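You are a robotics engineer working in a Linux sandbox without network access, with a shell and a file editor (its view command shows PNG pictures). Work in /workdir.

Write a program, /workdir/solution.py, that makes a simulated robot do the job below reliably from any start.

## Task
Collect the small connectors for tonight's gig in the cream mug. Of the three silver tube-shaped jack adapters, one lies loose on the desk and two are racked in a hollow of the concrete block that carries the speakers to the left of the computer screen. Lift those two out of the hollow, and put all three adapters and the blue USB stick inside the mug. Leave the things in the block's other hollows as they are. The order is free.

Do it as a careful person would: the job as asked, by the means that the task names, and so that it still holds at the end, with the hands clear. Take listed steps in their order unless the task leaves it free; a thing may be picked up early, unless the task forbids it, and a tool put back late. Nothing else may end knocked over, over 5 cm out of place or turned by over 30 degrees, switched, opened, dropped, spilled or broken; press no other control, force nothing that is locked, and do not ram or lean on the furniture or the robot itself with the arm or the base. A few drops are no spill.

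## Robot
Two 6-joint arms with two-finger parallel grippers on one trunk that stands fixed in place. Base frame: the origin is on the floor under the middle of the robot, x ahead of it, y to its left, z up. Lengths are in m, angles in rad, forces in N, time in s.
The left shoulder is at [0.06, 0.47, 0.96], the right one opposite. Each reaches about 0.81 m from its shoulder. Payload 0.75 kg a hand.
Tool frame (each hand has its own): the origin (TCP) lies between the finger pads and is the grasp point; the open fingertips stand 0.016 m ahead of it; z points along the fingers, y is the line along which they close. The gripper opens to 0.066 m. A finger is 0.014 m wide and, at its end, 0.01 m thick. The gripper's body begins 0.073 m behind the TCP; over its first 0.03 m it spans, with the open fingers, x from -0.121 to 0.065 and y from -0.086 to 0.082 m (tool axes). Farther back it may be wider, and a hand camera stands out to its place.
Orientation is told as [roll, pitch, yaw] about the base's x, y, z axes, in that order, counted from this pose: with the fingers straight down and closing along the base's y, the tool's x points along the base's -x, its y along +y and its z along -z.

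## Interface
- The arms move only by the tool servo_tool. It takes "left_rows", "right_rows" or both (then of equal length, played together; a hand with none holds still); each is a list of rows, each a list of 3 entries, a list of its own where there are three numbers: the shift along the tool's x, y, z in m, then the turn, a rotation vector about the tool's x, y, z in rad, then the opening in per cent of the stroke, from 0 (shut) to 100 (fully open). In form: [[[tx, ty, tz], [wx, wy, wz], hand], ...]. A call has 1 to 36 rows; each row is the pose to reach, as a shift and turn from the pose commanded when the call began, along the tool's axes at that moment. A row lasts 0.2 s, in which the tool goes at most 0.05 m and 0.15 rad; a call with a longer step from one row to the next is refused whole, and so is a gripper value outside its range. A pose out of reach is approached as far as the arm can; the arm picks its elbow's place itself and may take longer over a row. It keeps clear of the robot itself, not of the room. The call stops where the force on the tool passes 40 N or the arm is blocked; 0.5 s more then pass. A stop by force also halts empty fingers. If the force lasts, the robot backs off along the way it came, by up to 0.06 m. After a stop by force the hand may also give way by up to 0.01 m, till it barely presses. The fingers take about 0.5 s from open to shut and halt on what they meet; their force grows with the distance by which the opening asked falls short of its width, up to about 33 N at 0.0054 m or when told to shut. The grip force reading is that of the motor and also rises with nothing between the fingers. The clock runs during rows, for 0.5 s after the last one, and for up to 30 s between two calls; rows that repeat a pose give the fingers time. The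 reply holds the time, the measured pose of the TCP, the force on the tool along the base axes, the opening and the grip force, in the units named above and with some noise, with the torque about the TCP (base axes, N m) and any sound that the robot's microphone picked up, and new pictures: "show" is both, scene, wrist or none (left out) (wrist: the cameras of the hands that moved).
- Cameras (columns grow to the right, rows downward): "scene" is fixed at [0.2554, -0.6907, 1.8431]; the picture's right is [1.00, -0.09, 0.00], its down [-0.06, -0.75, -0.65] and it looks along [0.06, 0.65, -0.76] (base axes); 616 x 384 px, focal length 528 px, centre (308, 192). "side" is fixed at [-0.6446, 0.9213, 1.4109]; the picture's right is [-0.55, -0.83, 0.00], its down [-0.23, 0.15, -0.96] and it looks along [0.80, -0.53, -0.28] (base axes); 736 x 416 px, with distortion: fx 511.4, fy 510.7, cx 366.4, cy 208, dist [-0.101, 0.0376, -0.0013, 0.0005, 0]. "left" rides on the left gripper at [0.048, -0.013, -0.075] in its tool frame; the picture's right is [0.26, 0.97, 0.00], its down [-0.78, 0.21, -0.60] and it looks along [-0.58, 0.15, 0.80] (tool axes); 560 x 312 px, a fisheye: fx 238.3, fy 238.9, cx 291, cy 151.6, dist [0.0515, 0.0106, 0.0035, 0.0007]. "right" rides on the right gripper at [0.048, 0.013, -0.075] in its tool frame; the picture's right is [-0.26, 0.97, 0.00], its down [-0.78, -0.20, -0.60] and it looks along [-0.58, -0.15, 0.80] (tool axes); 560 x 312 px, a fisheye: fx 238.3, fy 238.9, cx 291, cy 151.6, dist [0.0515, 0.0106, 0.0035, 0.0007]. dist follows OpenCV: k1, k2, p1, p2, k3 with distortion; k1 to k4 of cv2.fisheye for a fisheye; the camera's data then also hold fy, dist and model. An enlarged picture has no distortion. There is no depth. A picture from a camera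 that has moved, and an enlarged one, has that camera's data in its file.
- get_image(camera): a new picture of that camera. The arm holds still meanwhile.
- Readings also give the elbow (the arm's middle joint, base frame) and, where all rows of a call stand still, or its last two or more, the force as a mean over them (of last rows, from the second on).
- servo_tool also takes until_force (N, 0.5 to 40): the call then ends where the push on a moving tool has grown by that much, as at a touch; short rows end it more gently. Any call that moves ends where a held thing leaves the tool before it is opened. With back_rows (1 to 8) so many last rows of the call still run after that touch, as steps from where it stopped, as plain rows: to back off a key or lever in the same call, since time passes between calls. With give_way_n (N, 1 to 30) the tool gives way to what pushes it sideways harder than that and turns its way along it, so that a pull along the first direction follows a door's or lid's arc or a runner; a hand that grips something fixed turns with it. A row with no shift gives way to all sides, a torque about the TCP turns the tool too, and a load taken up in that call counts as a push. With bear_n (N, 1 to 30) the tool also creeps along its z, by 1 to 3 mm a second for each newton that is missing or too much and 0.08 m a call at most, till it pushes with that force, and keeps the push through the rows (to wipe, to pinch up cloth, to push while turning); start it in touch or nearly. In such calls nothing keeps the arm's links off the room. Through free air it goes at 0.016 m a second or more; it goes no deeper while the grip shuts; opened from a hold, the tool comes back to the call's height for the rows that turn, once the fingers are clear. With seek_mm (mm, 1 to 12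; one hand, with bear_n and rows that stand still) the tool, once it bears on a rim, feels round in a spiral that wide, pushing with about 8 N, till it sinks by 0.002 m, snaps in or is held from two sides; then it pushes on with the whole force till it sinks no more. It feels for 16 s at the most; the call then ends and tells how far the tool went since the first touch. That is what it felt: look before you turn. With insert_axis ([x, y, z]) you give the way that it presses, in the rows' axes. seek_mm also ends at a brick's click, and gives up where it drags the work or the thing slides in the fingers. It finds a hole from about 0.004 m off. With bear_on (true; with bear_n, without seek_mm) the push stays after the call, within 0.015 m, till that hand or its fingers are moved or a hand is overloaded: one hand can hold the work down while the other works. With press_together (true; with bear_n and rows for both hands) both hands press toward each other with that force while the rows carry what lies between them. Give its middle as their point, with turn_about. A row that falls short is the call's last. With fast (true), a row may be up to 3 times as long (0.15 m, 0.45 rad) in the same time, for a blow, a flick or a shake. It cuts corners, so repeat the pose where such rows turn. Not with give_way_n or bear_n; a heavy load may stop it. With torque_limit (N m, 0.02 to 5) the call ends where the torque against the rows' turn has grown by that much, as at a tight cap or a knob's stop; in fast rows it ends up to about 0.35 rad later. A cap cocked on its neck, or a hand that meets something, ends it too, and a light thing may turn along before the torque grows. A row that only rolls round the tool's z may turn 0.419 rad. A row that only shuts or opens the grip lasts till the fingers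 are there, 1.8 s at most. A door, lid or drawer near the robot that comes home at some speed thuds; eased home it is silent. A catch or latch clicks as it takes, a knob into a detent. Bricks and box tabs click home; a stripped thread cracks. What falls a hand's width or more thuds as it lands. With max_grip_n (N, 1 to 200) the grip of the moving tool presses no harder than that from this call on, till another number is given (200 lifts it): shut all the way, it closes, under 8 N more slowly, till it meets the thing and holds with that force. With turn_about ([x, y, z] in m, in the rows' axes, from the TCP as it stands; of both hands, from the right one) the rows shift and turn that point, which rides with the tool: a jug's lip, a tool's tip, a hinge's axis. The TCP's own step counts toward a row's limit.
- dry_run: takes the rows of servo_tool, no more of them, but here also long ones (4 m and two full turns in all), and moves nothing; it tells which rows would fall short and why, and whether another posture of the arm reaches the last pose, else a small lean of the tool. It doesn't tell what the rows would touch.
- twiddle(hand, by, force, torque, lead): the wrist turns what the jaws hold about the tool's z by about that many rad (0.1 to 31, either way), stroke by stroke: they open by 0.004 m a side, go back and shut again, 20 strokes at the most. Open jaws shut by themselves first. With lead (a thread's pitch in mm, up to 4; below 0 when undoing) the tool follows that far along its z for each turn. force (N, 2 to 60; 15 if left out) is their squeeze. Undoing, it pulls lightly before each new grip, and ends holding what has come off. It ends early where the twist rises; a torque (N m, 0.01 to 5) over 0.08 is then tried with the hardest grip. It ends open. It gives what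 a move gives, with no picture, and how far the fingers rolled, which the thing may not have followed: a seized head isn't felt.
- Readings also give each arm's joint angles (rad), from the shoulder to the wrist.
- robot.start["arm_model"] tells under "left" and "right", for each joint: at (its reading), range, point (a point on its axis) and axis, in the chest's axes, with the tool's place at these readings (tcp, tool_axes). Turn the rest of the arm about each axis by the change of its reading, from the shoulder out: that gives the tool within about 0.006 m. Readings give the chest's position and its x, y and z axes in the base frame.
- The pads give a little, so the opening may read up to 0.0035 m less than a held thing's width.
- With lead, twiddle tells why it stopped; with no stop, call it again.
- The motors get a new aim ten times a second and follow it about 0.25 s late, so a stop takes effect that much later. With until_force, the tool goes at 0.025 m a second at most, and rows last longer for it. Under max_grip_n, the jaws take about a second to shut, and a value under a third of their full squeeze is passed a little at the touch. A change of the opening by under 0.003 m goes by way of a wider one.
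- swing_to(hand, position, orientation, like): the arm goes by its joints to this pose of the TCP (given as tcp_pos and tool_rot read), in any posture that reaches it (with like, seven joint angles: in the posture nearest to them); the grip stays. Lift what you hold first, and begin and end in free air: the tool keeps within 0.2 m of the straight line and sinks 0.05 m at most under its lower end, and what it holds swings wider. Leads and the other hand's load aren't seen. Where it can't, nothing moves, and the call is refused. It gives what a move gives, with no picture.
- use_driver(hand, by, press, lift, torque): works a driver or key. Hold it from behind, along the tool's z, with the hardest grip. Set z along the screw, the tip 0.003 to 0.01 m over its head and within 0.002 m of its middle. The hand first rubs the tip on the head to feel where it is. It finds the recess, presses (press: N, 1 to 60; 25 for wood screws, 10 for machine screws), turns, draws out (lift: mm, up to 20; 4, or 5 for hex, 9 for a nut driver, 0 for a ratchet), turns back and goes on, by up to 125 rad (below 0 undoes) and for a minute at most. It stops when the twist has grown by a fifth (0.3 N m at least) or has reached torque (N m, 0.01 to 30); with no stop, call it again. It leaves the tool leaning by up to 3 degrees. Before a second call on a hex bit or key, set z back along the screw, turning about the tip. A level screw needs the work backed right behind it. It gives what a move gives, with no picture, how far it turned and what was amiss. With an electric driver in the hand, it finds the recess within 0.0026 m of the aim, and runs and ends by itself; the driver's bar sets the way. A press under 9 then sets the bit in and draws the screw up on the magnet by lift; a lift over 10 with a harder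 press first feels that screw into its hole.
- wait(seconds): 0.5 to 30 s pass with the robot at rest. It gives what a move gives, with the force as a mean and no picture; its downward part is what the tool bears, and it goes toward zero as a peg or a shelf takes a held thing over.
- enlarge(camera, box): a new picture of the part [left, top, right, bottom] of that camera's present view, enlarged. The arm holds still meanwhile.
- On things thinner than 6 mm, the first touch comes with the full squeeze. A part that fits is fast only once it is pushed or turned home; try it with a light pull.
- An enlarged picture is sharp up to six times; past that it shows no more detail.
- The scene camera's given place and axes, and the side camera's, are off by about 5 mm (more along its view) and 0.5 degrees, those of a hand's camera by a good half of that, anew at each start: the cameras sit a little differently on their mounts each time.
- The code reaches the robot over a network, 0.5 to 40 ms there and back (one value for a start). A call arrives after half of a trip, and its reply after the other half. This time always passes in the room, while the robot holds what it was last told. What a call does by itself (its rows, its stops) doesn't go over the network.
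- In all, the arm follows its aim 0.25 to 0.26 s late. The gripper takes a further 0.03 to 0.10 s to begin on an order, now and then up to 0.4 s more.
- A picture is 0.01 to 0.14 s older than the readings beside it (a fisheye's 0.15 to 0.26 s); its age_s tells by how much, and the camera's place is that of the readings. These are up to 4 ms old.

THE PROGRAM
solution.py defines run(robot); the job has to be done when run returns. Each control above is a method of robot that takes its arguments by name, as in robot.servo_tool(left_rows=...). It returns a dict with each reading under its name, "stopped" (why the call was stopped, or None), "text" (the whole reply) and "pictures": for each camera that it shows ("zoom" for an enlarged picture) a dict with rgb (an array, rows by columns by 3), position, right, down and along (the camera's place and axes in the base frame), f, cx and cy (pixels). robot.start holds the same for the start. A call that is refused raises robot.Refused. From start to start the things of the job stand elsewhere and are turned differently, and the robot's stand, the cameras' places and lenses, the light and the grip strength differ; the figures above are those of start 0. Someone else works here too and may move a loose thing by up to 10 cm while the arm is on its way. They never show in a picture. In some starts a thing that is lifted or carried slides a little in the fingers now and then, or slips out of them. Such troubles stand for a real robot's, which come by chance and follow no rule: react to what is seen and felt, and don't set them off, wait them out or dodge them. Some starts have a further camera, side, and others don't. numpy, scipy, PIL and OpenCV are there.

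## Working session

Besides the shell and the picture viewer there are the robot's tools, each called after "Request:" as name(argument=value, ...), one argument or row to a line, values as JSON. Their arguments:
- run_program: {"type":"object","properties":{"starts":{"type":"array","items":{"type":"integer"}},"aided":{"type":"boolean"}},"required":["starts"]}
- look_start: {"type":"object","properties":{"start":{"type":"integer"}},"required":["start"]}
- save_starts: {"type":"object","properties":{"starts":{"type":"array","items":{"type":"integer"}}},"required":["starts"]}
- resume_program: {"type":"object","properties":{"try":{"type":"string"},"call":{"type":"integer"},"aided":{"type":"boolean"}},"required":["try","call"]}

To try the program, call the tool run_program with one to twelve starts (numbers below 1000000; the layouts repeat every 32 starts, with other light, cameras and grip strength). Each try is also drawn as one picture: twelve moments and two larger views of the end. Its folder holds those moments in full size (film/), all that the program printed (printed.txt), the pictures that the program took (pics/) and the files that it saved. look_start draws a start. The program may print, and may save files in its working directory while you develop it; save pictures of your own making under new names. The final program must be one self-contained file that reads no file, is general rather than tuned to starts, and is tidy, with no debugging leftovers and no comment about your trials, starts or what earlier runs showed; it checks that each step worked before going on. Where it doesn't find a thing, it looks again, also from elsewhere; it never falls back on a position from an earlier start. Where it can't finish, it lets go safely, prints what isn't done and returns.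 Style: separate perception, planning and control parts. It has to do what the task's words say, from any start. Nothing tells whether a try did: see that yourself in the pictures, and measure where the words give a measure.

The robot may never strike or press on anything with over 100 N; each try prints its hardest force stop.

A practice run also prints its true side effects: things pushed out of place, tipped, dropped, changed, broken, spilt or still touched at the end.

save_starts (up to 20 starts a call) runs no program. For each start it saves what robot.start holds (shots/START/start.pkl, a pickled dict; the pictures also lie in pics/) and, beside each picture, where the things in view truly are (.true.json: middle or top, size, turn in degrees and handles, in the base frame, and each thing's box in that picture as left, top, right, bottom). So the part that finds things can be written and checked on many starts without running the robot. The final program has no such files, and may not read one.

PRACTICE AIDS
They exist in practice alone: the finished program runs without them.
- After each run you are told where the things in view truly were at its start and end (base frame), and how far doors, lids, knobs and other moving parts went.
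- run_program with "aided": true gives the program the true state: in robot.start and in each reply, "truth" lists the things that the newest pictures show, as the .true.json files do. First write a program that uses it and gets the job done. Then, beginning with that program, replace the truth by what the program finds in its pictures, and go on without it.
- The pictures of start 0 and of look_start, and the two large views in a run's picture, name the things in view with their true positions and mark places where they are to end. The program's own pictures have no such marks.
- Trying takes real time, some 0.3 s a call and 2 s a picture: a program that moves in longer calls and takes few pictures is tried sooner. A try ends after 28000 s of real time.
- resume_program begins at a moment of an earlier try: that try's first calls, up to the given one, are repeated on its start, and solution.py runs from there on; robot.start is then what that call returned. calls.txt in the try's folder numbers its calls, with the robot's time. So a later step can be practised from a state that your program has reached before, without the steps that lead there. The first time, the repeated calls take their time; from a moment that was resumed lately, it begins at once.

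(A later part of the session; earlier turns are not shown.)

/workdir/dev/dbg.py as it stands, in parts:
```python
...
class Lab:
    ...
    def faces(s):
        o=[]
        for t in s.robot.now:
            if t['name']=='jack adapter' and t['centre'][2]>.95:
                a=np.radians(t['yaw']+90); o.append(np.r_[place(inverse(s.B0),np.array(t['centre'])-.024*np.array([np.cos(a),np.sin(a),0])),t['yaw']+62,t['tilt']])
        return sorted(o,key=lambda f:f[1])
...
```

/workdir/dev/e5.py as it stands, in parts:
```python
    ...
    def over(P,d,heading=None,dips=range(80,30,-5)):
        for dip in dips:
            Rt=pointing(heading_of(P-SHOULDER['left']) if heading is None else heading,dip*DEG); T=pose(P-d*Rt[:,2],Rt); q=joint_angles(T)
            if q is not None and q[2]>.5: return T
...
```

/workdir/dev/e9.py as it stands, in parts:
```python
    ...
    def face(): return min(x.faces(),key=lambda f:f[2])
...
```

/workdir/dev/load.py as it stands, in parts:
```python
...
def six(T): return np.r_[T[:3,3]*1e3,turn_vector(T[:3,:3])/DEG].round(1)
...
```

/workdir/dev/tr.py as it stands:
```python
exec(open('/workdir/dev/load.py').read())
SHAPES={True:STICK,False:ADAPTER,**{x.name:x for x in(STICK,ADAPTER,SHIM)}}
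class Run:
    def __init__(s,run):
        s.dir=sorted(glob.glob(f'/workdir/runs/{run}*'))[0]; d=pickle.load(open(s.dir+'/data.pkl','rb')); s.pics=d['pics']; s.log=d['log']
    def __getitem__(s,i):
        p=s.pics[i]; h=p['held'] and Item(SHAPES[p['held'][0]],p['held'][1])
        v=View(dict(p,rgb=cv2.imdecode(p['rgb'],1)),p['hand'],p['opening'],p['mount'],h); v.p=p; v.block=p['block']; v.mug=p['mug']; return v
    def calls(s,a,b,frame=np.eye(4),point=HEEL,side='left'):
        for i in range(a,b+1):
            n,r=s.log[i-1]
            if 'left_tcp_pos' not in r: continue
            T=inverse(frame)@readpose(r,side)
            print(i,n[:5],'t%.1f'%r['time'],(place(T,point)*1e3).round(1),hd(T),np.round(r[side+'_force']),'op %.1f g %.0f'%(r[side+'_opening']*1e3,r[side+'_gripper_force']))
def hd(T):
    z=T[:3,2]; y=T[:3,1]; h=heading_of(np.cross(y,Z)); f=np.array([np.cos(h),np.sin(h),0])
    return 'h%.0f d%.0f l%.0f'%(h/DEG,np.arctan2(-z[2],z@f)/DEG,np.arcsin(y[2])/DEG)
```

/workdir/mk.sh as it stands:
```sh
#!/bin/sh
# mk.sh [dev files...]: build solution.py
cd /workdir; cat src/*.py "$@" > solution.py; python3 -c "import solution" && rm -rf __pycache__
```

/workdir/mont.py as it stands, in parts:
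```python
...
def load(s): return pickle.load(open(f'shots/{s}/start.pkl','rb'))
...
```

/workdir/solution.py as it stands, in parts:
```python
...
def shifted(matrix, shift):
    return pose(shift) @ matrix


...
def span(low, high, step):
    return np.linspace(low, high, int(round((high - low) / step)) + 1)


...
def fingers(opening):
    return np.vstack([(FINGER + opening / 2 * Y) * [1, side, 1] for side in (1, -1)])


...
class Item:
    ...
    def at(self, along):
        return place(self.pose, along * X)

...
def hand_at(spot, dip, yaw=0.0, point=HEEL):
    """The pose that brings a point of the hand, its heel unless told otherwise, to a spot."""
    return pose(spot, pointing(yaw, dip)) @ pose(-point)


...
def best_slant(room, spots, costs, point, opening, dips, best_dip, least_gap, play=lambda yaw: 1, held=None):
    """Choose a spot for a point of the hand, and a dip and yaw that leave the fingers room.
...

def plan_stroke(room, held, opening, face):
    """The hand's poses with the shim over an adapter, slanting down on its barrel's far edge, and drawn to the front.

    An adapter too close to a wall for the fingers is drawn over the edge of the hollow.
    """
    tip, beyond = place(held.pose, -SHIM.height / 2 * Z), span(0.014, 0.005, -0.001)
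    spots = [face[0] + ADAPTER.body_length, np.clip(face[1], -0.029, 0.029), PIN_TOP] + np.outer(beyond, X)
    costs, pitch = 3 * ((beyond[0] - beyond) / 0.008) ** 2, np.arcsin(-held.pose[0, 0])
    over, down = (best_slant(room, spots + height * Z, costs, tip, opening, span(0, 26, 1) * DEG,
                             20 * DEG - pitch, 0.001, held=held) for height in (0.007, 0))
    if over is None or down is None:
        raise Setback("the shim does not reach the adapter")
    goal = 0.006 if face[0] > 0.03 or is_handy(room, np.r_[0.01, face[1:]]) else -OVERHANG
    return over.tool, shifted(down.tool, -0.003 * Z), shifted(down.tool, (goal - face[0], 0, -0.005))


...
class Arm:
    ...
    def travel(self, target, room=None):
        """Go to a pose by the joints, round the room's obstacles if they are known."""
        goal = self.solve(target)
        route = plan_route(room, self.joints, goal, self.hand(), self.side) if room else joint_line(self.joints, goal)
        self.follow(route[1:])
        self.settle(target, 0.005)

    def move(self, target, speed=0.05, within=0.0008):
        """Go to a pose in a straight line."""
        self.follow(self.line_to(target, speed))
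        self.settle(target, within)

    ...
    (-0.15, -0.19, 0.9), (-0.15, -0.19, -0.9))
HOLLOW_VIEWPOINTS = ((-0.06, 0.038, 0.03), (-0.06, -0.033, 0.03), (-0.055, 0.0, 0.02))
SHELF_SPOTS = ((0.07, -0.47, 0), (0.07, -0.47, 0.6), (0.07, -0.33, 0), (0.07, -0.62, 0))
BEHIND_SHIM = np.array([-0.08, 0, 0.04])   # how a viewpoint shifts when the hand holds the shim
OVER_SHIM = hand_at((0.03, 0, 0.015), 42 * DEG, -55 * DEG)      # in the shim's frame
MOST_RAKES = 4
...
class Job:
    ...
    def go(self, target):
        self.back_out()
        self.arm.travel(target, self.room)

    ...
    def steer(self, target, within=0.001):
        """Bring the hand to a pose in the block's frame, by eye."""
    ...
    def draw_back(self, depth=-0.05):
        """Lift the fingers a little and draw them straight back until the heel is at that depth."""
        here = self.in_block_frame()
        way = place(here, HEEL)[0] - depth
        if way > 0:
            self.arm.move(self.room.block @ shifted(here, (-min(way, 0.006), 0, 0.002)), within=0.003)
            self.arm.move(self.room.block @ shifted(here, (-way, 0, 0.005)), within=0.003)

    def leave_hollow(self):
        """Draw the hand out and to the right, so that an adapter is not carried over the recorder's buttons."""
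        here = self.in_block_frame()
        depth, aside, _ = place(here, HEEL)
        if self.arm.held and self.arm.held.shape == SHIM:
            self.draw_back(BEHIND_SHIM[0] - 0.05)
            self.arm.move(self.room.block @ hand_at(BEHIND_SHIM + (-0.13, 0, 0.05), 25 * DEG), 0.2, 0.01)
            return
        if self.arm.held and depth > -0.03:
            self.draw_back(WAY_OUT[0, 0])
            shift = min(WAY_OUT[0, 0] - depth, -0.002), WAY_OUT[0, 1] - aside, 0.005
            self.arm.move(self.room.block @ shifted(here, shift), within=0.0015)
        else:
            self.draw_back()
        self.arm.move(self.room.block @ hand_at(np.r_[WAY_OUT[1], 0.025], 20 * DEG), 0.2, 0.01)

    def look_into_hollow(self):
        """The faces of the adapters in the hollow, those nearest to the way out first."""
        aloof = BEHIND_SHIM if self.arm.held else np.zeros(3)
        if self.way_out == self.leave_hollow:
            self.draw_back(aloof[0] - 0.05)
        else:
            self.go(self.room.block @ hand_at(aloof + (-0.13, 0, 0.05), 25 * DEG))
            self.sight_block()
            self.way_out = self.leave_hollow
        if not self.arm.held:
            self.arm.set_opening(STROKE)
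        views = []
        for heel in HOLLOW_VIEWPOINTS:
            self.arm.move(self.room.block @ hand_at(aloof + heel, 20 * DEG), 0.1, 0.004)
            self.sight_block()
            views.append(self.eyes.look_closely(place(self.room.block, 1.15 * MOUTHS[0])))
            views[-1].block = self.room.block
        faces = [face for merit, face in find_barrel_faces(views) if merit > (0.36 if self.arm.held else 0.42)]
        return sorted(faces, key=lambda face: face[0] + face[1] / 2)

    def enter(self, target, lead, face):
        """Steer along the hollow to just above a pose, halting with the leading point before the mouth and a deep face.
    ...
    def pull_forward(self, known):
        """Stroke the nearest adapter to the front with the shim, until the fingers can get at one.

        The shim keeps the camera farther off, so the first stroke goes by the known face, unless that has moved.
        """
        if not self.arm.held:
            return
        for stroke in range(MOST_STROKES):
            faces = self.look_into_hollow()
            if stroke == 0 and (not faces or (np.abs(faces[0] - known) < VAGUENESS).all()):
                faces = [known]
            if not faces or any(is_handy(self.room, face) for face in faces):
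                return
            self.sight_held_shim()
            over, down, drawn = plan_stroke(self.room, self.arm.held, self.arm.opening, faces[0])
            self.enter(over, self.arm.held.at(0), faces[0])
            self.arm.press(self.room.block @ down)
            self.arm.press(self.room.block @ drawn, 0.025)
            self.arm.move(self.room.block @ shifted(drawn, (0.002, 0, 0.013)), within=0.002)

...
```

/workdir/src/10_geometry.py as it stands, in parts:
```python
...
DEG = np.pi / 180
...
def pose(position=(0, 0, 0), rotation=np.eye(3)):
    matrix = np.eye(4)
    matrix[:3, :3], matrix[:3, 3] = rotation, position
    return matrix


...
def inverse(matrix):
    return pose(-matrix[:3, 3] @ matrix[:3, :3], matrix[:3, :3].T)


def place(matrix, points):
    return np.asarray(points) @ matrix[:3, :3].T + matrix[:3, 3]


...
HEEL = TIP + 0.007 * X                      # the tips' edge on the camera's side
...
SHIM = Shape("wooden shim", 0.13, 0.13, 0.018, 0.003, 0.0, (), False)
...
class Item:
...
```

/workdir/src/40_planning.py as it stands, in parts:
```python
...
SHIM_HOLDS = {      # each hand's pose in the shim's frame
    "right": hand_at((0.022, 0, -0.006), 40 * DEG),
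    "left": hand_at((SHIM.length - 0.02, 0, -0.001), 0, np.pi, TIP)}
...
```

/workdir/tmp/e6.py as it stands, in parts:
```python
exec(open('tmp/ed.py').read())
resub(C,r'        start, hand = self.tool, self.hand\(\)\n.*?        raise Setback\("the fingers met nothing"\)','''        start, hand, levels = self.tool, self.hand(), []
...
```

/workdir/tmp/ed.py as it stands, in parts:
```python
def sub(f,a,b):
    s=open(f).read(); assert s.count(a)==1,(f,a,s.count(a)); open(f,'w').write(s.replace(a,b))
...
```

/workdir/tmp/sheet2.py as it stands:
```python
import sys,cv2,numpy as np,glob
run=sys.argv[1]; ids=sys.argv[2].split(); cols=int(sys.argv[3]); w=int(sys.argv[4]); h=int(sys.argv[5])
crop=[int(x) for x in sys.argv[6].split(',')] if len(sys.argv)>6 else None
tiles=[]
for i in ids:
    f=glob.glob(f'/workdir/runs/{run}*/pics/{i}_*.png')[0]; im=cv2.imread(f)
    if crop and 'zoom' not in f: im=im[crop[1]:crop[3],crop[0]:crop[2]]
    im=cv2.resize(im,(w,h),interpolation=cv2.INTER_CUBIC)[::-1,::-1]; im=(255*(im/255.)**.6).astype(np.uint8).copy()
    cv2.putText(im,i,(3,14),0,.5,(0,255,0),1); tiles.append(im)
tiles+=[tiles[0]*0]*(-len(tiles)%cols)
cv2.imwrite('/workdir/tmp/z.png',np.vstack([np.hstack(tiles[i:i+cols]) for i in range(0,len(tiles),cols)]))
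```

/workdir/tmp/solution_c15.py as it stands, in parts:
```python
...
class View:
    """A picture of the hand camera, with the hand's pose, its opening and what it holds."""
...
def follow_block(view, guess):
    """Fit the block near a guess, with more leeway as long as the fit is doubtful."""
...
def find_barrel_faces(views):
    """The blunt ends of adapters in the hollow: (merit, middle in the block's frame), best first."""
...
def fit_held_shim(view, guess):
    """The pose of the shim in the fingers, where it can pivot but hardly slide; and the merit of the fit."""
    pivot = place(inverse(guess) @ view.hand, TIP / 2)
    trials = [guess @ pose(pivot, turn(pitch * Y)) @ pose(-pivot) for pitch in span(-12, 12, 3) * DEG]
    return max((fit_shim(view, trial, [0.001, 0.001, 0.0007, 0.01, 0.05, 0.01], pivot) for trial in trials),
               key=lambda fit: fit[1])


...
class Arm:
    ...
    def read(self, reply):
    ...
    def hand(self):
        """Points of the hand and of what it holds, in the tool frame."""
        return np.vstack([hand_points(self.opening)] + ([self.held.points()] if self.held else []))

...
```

```bash
cd /workdir; cat > tmp/an072.py <<'E'
exec(open('/workdir/dev/tr.py').read())
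R=Run('065_start300')
p=[p for p in R.pics if p.get('side')=='left' and p['call']<=111 and p.get('model')][-1]
mount=p['mount']; block=p['block']
cam=pose(p['position'],np.column_stack([p[n] for n in('right','down','along')])); CT=inverse(p['hand'])@cam
d='/workdir/runs/072_start300/pics/'
def get(f,held=None,op=0.017):
    j=json.load(open(f[:-4]+'.json')); j['rgb']=cv2.imread(f)[...,::-1]
    cam=pose(j['position'],np.column_stack([j[n] for n in('right','down','along')]))
    u,_,v=np.linalg.svd(cam[:3,:3]); cam[:3,:3]=u@v
    return View(j,cam@inverse(CT),op,mount,held)
held=Item(SHIM,inverse(SHIM_HOLDS['left']))
fs=sorted(glob.glob(d+'*.png'),key=lambda f:int(f.split('/')[-1].split('_')[0]))
views=[]
for f in fs:
    n=int(f.split('/')[-1].split('_')[0])
    if not 296<=n<=474 or 'right' in f: continue
    if 'zoom' in f:
        v=get(f,held); v.block=block; views.append(v)
        if len(views)==3:
            print('   faces',' '.join('%.2f%s'%(m,(q*1e3).round(1)) for m,q in find_barrel_faces(views)))
            for w in views: print('        single',' '.join('%.2f%s'%(m,(q*1e3).round(1)) for m,q in find_barrel_faces([w,w])[:2]))
            views=[]
        continue
    v=get(f)
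    s,m=fit_held_shim(v,v.hand@held.pose); held=Item(SHIM,inverse(v.hand)@s)
    block,mb=follow_block(get(f,held),block)
    S=inverse(block)@s; T=inverse(block)@v.hand
    print(n,'shim %.2f'%m,six(held.pose),'blk %.2f'%mb,'tip',(S[:3,3]*1e3).round(1),'slope %.1f'%(np.arcsin(S[2,0])/DEG),'heel',(place(T,HEEL)*1e3).round(1),hd(T),flush=True)
E
python3 tmp/an072.py
```

```text
296 shim 0.65 [   8.1    1.4  125.7  122.1   -0.4 -131.9] blk 0.93 tip [-108.6    5.8   47.1] slope 30.8 heel [-206.4    3.5   96.7] h1 d26 l-0
298 shim 0.56 [   8.2    1.   125.8  122.1   -0.2 -132. ] blk 0.95 tip [-41.7  34.   28.1] slope 24.5 heel [-144.4   34.7   66.9] h-1 d20 l-0
301 shim 0.60 [   8.2    1.5  125.8  122.    -0.3 -132. ] blk 0.96 tip [-38.9 -29.7  28.1] slope 24.5 heel [-141.7  -31.7   66.8] h0 d20 l-0
304 shim 0.61 [   8.3    1.2  125.9  122.1   -0.3 -132. ] blk 0.94 tip [-31.4  -1.3  21.5] slope 24.5 heel [-134.2   -1.9   60.5] h-0 d20 l0
   faces 0.65[88.2 -1.3  5.8] 0.25[116.6   0.2   7. ] 0.24[61.4 -5.2  6. ]
        single 0.73[84.9 -1.1  6.3] 0.34[104.2   1.    5.8]
        single 0.72[78.1 -3.6  5.8] 0.32[102.4  -1.4   6.4]
        single 0.22[57.1 -6.4  6. ] 0.21[54.3 -0.1  5.9]
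306 shim 0.63 [   8.2    1.3  125.9  122.2   -0.3 -131.9] blk 0.95 tip [-31.1  -1.4  22.4] slope 24.4 heel [-134.    -2.1   61.2] h-0 d20 l-0
308 shim 0.66 [   7.9    1.2  125.9  122.4   -0.2 -131.8] blk 0.97 tip [-18.   -6.3  18.7] slope 8.2 heel [-127.6   -4.8   27.4] h-1 d4 l-1
312 shim 0.62 [   9.2    1.1  126.   121.8   -0.3 -132.3] blk 0.95 tip [-10.9   0.2  17.8] slope 9.1 heel [-120.4   -0.7   28.4] h-0 d4 l-0
317 shim 0.46 [  21.8    0.8  124.3  114.7   -0.1 -138.7] blk 0.96 tip [81.4  0.6 -2.3] slope 16.0 heel [-25.2  -0.8  22.2] h0 d5 l1
322 shim 0.66 [  22.1    0.8  123.6 -114.3    0.1  139. ] blk 0.95 tip [79.6 -1.3  3.8] slope 16.4 heel [-26.1  -2.4  28.8] h0 d5 l0
326 shim 0.57 [   3.2    1.5  126.6 -125.6    0.1  129. ] blk 0.91 tip [125.6  -1.5  27.7] slope 6.1 heel [15.1 -2.9 32.8] h-0 d5 l-0
328 shim 0.67 [  19.1    0.8  125.9 -116.9   -0.1  136.7] blk 0.89 tip [123.   -2.8   8.3] slope 14.0 heel [14.5 -3.  30.1] h-0 d5 l-0
336 shim 0.62 [  12.8    0.9  126.7 -120.4   -0.   133.7] blk 0.96 tip [-34.6  40.9  36.5] slope 26.4 heel [-136.3   38.4   80.6] h1 d20 l-0
339 shim 0.66 [  12.8    1.3  127.1 -120.6   -0.   133.6] blk 0.95 tip [-41.3 -30.2  22.5] slope 26.4 heel [-143.3  -31.3   67. ] h0 d21 l-0
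342 shim 0.78 [  12.5    1.1  127.1 -120.7   -0.1  133.4] blk 0.90 tip [-31.6  -3.3  16. ] slope 26.2 heel [-133.8   -3.9   60. ] h-0 d20 l0
   faces 0.44[119.5   0.1   6. ] 0.21[99.6  4.   5.9] 0.20[87.1 -2.6  6.4]
        single 0.70[113.8   0.5   7. ] 0.26[102.5  -1.5   6. ]
        single 0.26[113.    2.6   5.9] 0.25[104.4  -3.2   6.9]
        single 0.18[ 53.4 -15.8   5.9] 0.17[-9.5 30.4  6.5]
344 shim 0.78 [  12.7    1.1  127.1 -120.6   -0.1  133.6] blk 0.93 tip [-31.9  -3.4  14.8] slope 26.4 heel [-133.8   -3.9   59.3] h-0 d21 l0
347 shim 0.64 [  12.5    1.1  127.  -120.6   -0.1  133.6] blk 0.98 tip [-17.5  -9.   22.5] slope 5.9 heel [-128.5   -6.2   28.2] h-2 d0 l-1
353 shim 0.71 [  12.4    1.1  126.9 -120.6   -0.1  133.5] blk 0.97 tip [-10.6   1.1  23.8] slope 5.7 heel [-121.5   -0.5   29.1] h0 d-0 l-0
356 shim 0.65 [  12.4    0.8  126.8 -120.6   -0.3  133.4] blk 0.95 tip [113.1   2.2  17.6] slope 5.4 heel [ 2.2  1.  22.3] h0 d-0 l1
361 shim 0.70 [  13.8    0.8  126.8 -119.8   -0.3  134.1] blk 0.97 tip [113.   -0.4  24.4] slope 6.5 heel [ 2.3 -1.2 31.4] h0 d0 l-0
365 shim 0.64 [  13.     0.9  126.7 -120.3   -0.2  133.7] blk 0.96 tip [111.9  -2.   24.4] slope 5.9 heel [ 1.1 -2.4 30.3] h-0 d-0 l-0
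370 shim 0.57 [  12.5    0.6  126.7 -120.6   -0.3  133.5] blk 0.90 tip [146.3   0.1  22.8] slope 5.8 heel [35.6 -0.7 28.3] h0 d-0 l0
379 shim 0.69 [  12.7    0.8  126.8 -120.5   -0.3  133.7] blk 0.98 tip [-33.9  38.6  39.4] slope 26.3 heel [-135.6   36.    83.4] h1 d20 l-1
382 shim 0.67 [  12.3    1.2  127.  -120.8   -0.3  133.4] blk 0.96 tip [-40.3 -29.6  24.4] slope 26.1 heel [-142.4  -31.    68.2] h0 d20 l-0
385 shim 0.78 [  12.7    1.1  127.  -120.6   -0.3  133.6] blk 0.93 tip [-32.3  -0.5  16.6] slope 26.3 heel [-134.2   -1.    60.9] h-0 d21 l0
   faces 0.47[118.5  -0.3   6. ] 0.21[92.2 -0.1  6.9] 0.18[121.8  -6.3   6. ]
        single 0.71[113.3   0.    6.9] 0.30[134.7   0.4   6.9]
        single 0.27[102.2  -3.8   7. ] 0.19[76.9 -1.5  5.9]
        single 0.24[112.9  -1.8   7. ] 0.19[ 50.2 -14.1   6. ]
387 shim 0.80 [  12.7    1.2  126.9 -120.6   -0.2  133.6] blk 0.92 tip [-32.1  -0.5  17.4] slope 26.4 heel [-133.9   -0.9   61.9] h-0 d21 l0
392 shim 0.73 [  12.6    1.   126.8  120.5    0.3 -133.7] blk 0.96 tip [-16.2  -7.5  23.1] slope 6.7 heel [-126.9   -5.    30.3] h-2 d1 l-1
395 shim 0.68 [  12.6    1.   126.8 -120.5   -0.4  133.6] blk 0.97 tip [-11.   -0.1  22.5] slope 6.6 heel [-121.7   -1.    29.6] h-0 d1 l-0
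397 shim 0.64 [  12.6    0.8  126.7 -120.5   -0.5  133.6] blk 0.95 tip [111.5   4.4  15.6] slope 6.3 heel [ 0.9  2.4 21.9] h1 d0 l1
402 shim 0.81 [  14.     0.8  126.7 -119.8   -0.6  134.3] blk 0.94 tip [111.9   0.7  17.7] slope 7.9 heel [ 1.4 -0.3 27.5] h0 d1 l-0
404 shim 0.50 [  12.9    0.3  126.8 -120.3   -0.7  133.7] blk 0.91 tip [145.9   0.   17.6] slope 7.4 heel [35.3 -0.2 26.3] h-0 d1 l0
409 shim 0.54 [  10.9    0.7  126.7 -121.4   -0.6  132.8] blk 0.90 tip [145.5  -0.   21.3] slope 6.2 heel [34.9 -0.6 27.4] h-0 d1 l0
417 shim 0.64 [  12.3    0.9  126.8  120.7    0.5 -133.5] blk 0.97 tip [-33.3  40.4  35.1] slope 26.2 heel [-135.2   37.5   78.9] h1 d21 l-0
420 shim 0.65 [  12.7    1.3  126.9  120.5    0.4 -133.6] blk 0.93 tip [-42.  -29.7  25. ] slope 26.2 heel [-144.   -31.1   69. ] h0 d20 l-0
423 shim 0.72 [  12.8    1.1  126.9  120.5    0.5 -133.6] blk 0.94 tip [-32.7  -1.   19.2] slope 25.7 heel [-135.    -1.3   62.5] h-0 d20 l0
   faces 0.46[118.3   0.1   6. ] 0.23[108.4   5.2   6. ] 0.20[96.3 -0.8  6.5]
        single 0.71[113.1   0.4   6.9] 0.26[99.7 -1.8  6.5]
        single 0.26[119.1   3.6   6. ] 0.24[110.8  -2.4   7. ]
        single 0.16[-14.4  28.9   6.5] 0.16[-17.6  23.2   5.9]
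425 shim 0.72 [  12.8    1.1  126.8  120.5    0.5 -133.7] blk 0.95 tip [-32.5  -1.2  19.8] slope 26.0 heel [-134.6   -1.3   63.4] h-1 d20 l-0
429 shim 0.65 [  12.4    0.9  126.8  120.7    0.5 -133.5] blk 0.96 tip [-18.2  -7.3  25.3] slope 5.2 heel [-129.    -4.5   29.7] h-2 d-1 l-1
432 shim 0.72 [  12.6    1.1  126.6  120.5    0.5 -133.6] blk 0.98 tip [-10.7   1.   24.1] slope 5.9 heel [-121.4   -0.1   29.8] h-0 d0 l0
437 shim 0.65 [  12.5    1.   126.6  120.6    0.5 -133.5] blk 0.94 tip [111.1   4.6  17.8] slope 5.4 heel [ 0.5  2.5 22.5] h1 d-0 l0
439 shim 0.69 [  12.5    1.1  126.6  120.6    0.4 -133.5] blk 0.95 tip [111.3   0.8  23.3] slope 5.8 heel [ 0.7 -0.1 28.9] h-0 d0 l-0
443 shim 0.53 [  10.3    1.1  126.5  121.8    0.4 -132.4] blk 0.87 tip [146.4   1.3  24.8] slope 4.8 heel [35.8  0.3 28.2] h-0 d0 l0
450 shim 0.66 [   8.1    1.2  126.7  123.     0.4 -131.2] blk 0.98 tip [-30.6  41.6  42.6] slope 24.1 heel [-134.    38.2   82.3] h1 d20 l-0
453 shim 0.65 [   8.2    1.4  127.   123.     0.4 -131.2] blk 0.96 tip [-39.7 -30.9  26.7] slope 23.9 heel [-143.4  -32.    66.3] h-0 d20 l-0
456 shim 0.82 [   8.4    1.2  127.   122.9    0.5 -131.3] blk 0.92 tip [-31.2  -0.2  21. ] slope 24.2 heel [-134.7   -1.1   61.2] h-0 d21 l0
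   faces 0.62[119.8   2.1   6. ] 0.28[96.7  2.   6.4] 0.18[130.3   9.8   7. ]
        single 0.71[114.4   2.4   7. ] 0.26[100.1   0.1   6.9]
        single 0.64[113.7   0.1   5.9] 0.27[82.3 -5.5  6.5]
        single 0.17[-14.2  29.6   6.4] 0.16[-22.4  23.4   5.9]
458 shim 0.76 [   8.4    1.2  127.1  122.9    0.5 -131.2] blk 0.90 tip [-31.4  -0.4  21.4] slope 24.2 heel [-134.9   -1.4   61.7] h-0 d21 l-0
463 shim 0.73 [   8.     1.   127.   123.1    0.7 -131.2] blk 0.97 tip [-18.2  -7.6  17.1] slope 3.1 heel [-129.2   -5.1   17.2] h-2 d-1 l-1
466 shim 0.73 [   8.2    1.1  127.   123.     0.7 -131.2] blk 0.99 tip [-11.2   0.4  18.7] slope 3.4 heel [-122.2   -1.1   19.4] h0 d-0 l-0
470 shim 0.51 [   8.7    0.5  126.7 -122.7   -1.   131.7] blk 0.93 tip [113.1   4.8  10.3] slope 4.2 heel [ 2.4  3.8 12.4] h0 d0 l1
474 shim 0.69 [   9.1    0.5  126.8 -122.5   -1.   131.9] blk 0.96 tip [112.9   1.1  16.8] slope 4.0 heel [ 2.2  0.5 18.5] h0 d-0 l0
```

```bash
cd /workdir; python3 tmp/sheet2.py 072 "308 312 317 322 326 328 336 347" 4 400 400 200,120,360,280
```

```text
(no output)
```

View /workdir/tmp/z.png

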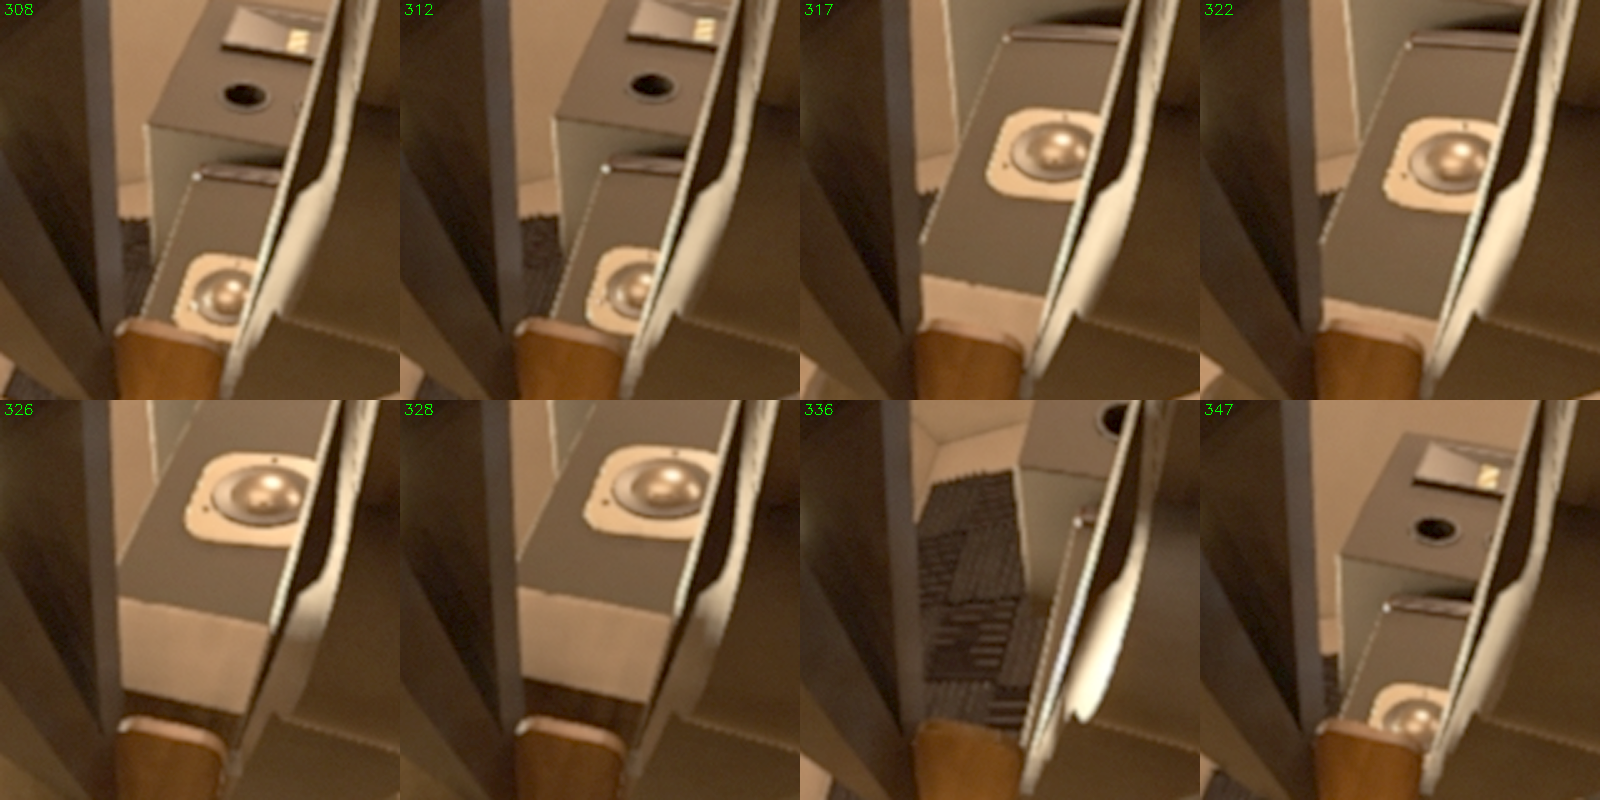

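```bash
cd /workdir; python3 tmp/sheet2.py 072 "308 312 317 322 326 328 336 347" 4 400 400 200,10,360,170
```

```text
(no output)
```

View /workdir/tmp/z.png

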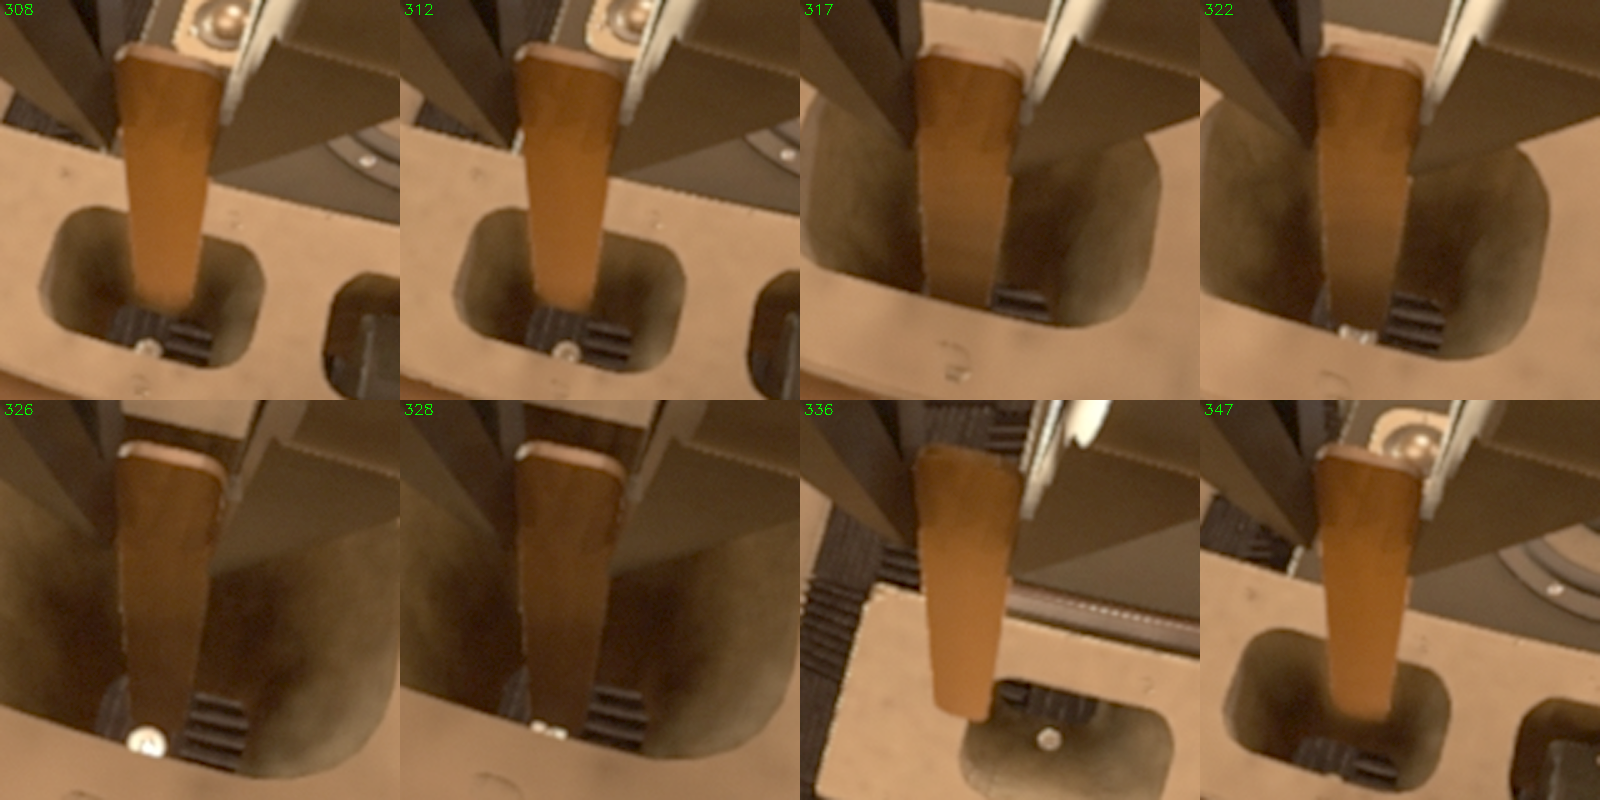

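```bash
cd /workdir
cp -r src tmp/src_c16a; cat tmp/ed.py; cat > tmp/e1.py <<'E'
exec(open('tmp/ed.py').read())
sub(P,'''def plan_stroke(room, held, opening, face):
    """The hand's poses with the shim over an adapter, slanting down on its barrel's far edge, and drawn to the front.

    An adapter too close to a wall for the fingers is drawn over the edge of the hollow.
    """''','''def plan_stroke(room, held, opening, face):
    """The hand's poses with the shim high and low over an adapter, on its barrel's far edge, and drawn to the front.

    The tip goes in high, since the shim may pivot in the fingers. An adapter too close to a wall for the
    fingers is drawn over the edge of the hollow.
    """''')
sub(P,'''    over, down = (best_slant(room, spots + height * Z, costs, tip, opening, span(0, 26, 1) * DEG,
                             20 * DEG - pitch, 0.001, held=held) for height in (0.007, 0))
    if over is None or down is None:''','''    high, low, down = (best_slant(room, spots + height * Z, costs, tip, opening, span(-8, 26, 1) * DEG,
                                  20 * DEG - pitch, 0.001, held=held) for height in (0.02, 0.008, 0))
    if low is None or down is None:''')
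sub(P,'''    return over.tool, shifted(down.tool, -0.003 * Z), shifted(down.tool, (goal - face[0], 0, -0.005))''',
'''    return (high or low).tool, low.tool, shifted(down.tool, -0.003 * Z), shifted(down.tool, (goal - face[0], 0, -0.005))''')
sub(J,'''            over, down, drawn = plan_stroke(self.room, self.arm.held, self.arm.opening, faces[0])
            self.enter(over, self.arm.held.at(0), faces[0])
''','''            high, low, down, drawn = plan_stroke(self.room, self.arm.held, self.arm.opening, faces[0])
            self.enter(high, self.arm.held.at(0), faces[0])
            self.steer(low, 0.002)
''')
sub(J,'''BEHIND_SHIM = np.array([-0.08, 0, 0.04])   # how a viewpoint shifts when the hand holds the shim
''','''BEHIND_SHIM = np.array([-0.082, 0, 0.054])      # how a viewpoint shifts when the hand holds the shim
''')
sub(J,'''HOLLOW_VIEWPOINTS = (''','''BEFORE_HOLLOW = (-0.13, 0, 0.05)
HOLLOW_VIEWPOINTS = (''')
sub(J,'''    def leave_hollow(self):''','''    def viewpoint(self, heel, dip):
        """A pose for looking into the hollow. With the shim the hand stands back and lifts its tip out of the view."""
        return self.room.block @ (hand_at(BEHIND_SHIM + heel, dip - 8 * DEG) if self.arm.held else hand_at(heel, dip))

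    def leave_hollow(self):''')
sub(J,'''            self.arm.move(self.room.block @ hand_at(BEHIND_SHIM + (-0.13, 0, 0.05), 25 * DEG), 0.2, 0.01)''','''            self.arm.move(self.viewpoint(BEFORE_HOLLOW, 25 * DEG), 0.2, 0.01)''')
sub(J,'''        aloof = BEHIND_SHIM if self.arm.held else np.zeros(3)
        if self.way_out == self.leave_hollow:
            self.draw_back(aloof[0] - 0.05)
        else:
            self.go(self.room.block @ hand_at(aloof + (-0.13, 0, 0.05), 25 * DEG))
''','''        if self.way_out == self.leave_hollow:
            self.draw_back((BEHIND_SHIM[0] if self.arm.held else 0) - 0.05)
        else:
            self.go(self.viewpoint(BEFORE_HOLLOW, 25 * DEG))
''')
sub(J,'''            self.arm.move(self.room.block @ hand_at(aloof + heel, 20 * DEG), 0.1, 0.004)''','''            self.arm.move(self.viewpoint(heel, 20 * DEG), 0.1, 0.004)''')
E
python3 tmp/e1.py; ./mk.sh; awk 'length>120' solution.py; sed -n 1,40p dev/mc.py
```

```text
def sub(f,a,b):
    s=open(f).read(); assert s.count(a)==1,(f,a,s.count(a)); open(f,'w').write(s.replace(a,b))
J='src/60_job.py'; P='src/40_planning.py'; C='src/50_control.py'; D='src/30_desk.py'; G='src/10_geometry.py'; B='src/25_block.py'; V='src/20_camera.py'; T='dev/trace.py'
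import re
S='src/35_shim.py'
def resub(f,a,b):
    s=open(f).read(); s2,n=re.subn(a,lambda m:b,s,flags=re.S); assert n==1,(a,n); open(f,'w').write(s2)
# mc.py N out : desk planner under random moves of adapter, stick or mug
exec(open('/workdir/dev/tr.py').read())
import multiprocessing as mp
def scene(n):
    T=[t for f in glob.glob(f'/workdir/shots/{n}/pics/*.true.json') for t in json.load(open(f))['things']]
    m=[t for t in T if t['name']=='mug'][0]
    u=[t for t in T if t['name']=='usb stick']; j=[t for t in T if t['name']=='jack adapter' and t['centre'][2]<.9]
    c=np.array(u[0]['centre'])-[.496,.07,.804] if u else np.array(j[0]['centre'])-[.424,.13,.806]
    c=np.r_[(c[:2]/.05).round()*.05,0]; R=Room(trueblock(c))
    R.mug=level_pose(np.r_[m['centre'][:2],.8],m['yaw']*DEG)@pose(-.019*X); return c,R
SC={n:scene(n) for n in range(32)}
def case(seed):
    rng=np.random.default_rng(seed)
    while True:
        n=int(rng.integers(32)); c,R0=SC[n]; R=Room(R0.block); R.mug=R0.mug
        K=[Item(ADAPTER,pose(c+[.424-.024,.13,.8057])),Item(STICK,pose(c+[.496-.026,.07,.8045]))]
        w=int(rng.integers(3)); a=rng.uniform(0,2*np.pi); d=rng.uniform(.05,.1)*np.array([np.cos(a),np.sin(a),0])
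        if w<2: K[w]=Item(K[w].shape,shifted(K[w].pose,d))
        else: R.mug=shifted(R.mug,d)
        rim=place(R.mug,circle(.04,.05))
        if min(min(R.from_mug(k.points()).min(),R.from_furniture(k.points()).min()) for k in K)<.005: continue
        loc=place(inverse(R.frame),np.vstack([k.points() for k in K]+[rim]))
        if loc[:,0].min()<DESK_CORNER[0] or loc[:,1].max()>DESK_CORNER[1] or R.from_furniture(rim).min()<.005: continue
        if np.linalg.norm(K[0].middle()-K[1].middle())<.04: continue
        return n,w,d,R,K
def attempt(R,k):
    t=time.process_time()
    try:
        g=plan_desk_grasp(R,k); T=k.pose@g.tool; gap=g.gap; y=g.tool[:3,1]
        lean=abs(np.arcsin(y[2]))/DEG; skew=np.arctan2(abs(y[0]),abs(y[1]))/DEG
        s='%s sk%.0f o%.0f gap%.0f'%(hd(T),skew,g.opening*1e3,g.gap*1e3)
        if g.opening<STROKE:
            held=as_held(k,T,.012); hand=np.vstack([hand_points(k.shape.width+RELEASE_PLAY),held.points()]); plan_release(R,hand,held,joint_angles(T))
    except Setback as e: s=str(e); gap=-1; lean=skew=0
    return dict(gap=gap,s=s,lean=lean,skew=skew,t=time.process_time()-t)
def one(seed):
    n,w,d,R,K=case(seed); out=[]
    for i,k in enumerate(K):
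        if w<2 and i!=w: continue
        o=attempt(R,k); o.update(k='ju'[i],at=(place(inverse(R.frame),k.middle())[:2]*1e3).round(),mug=np.linalg.norm((k.middle()-R.mug[:3,3])[:2]))
```

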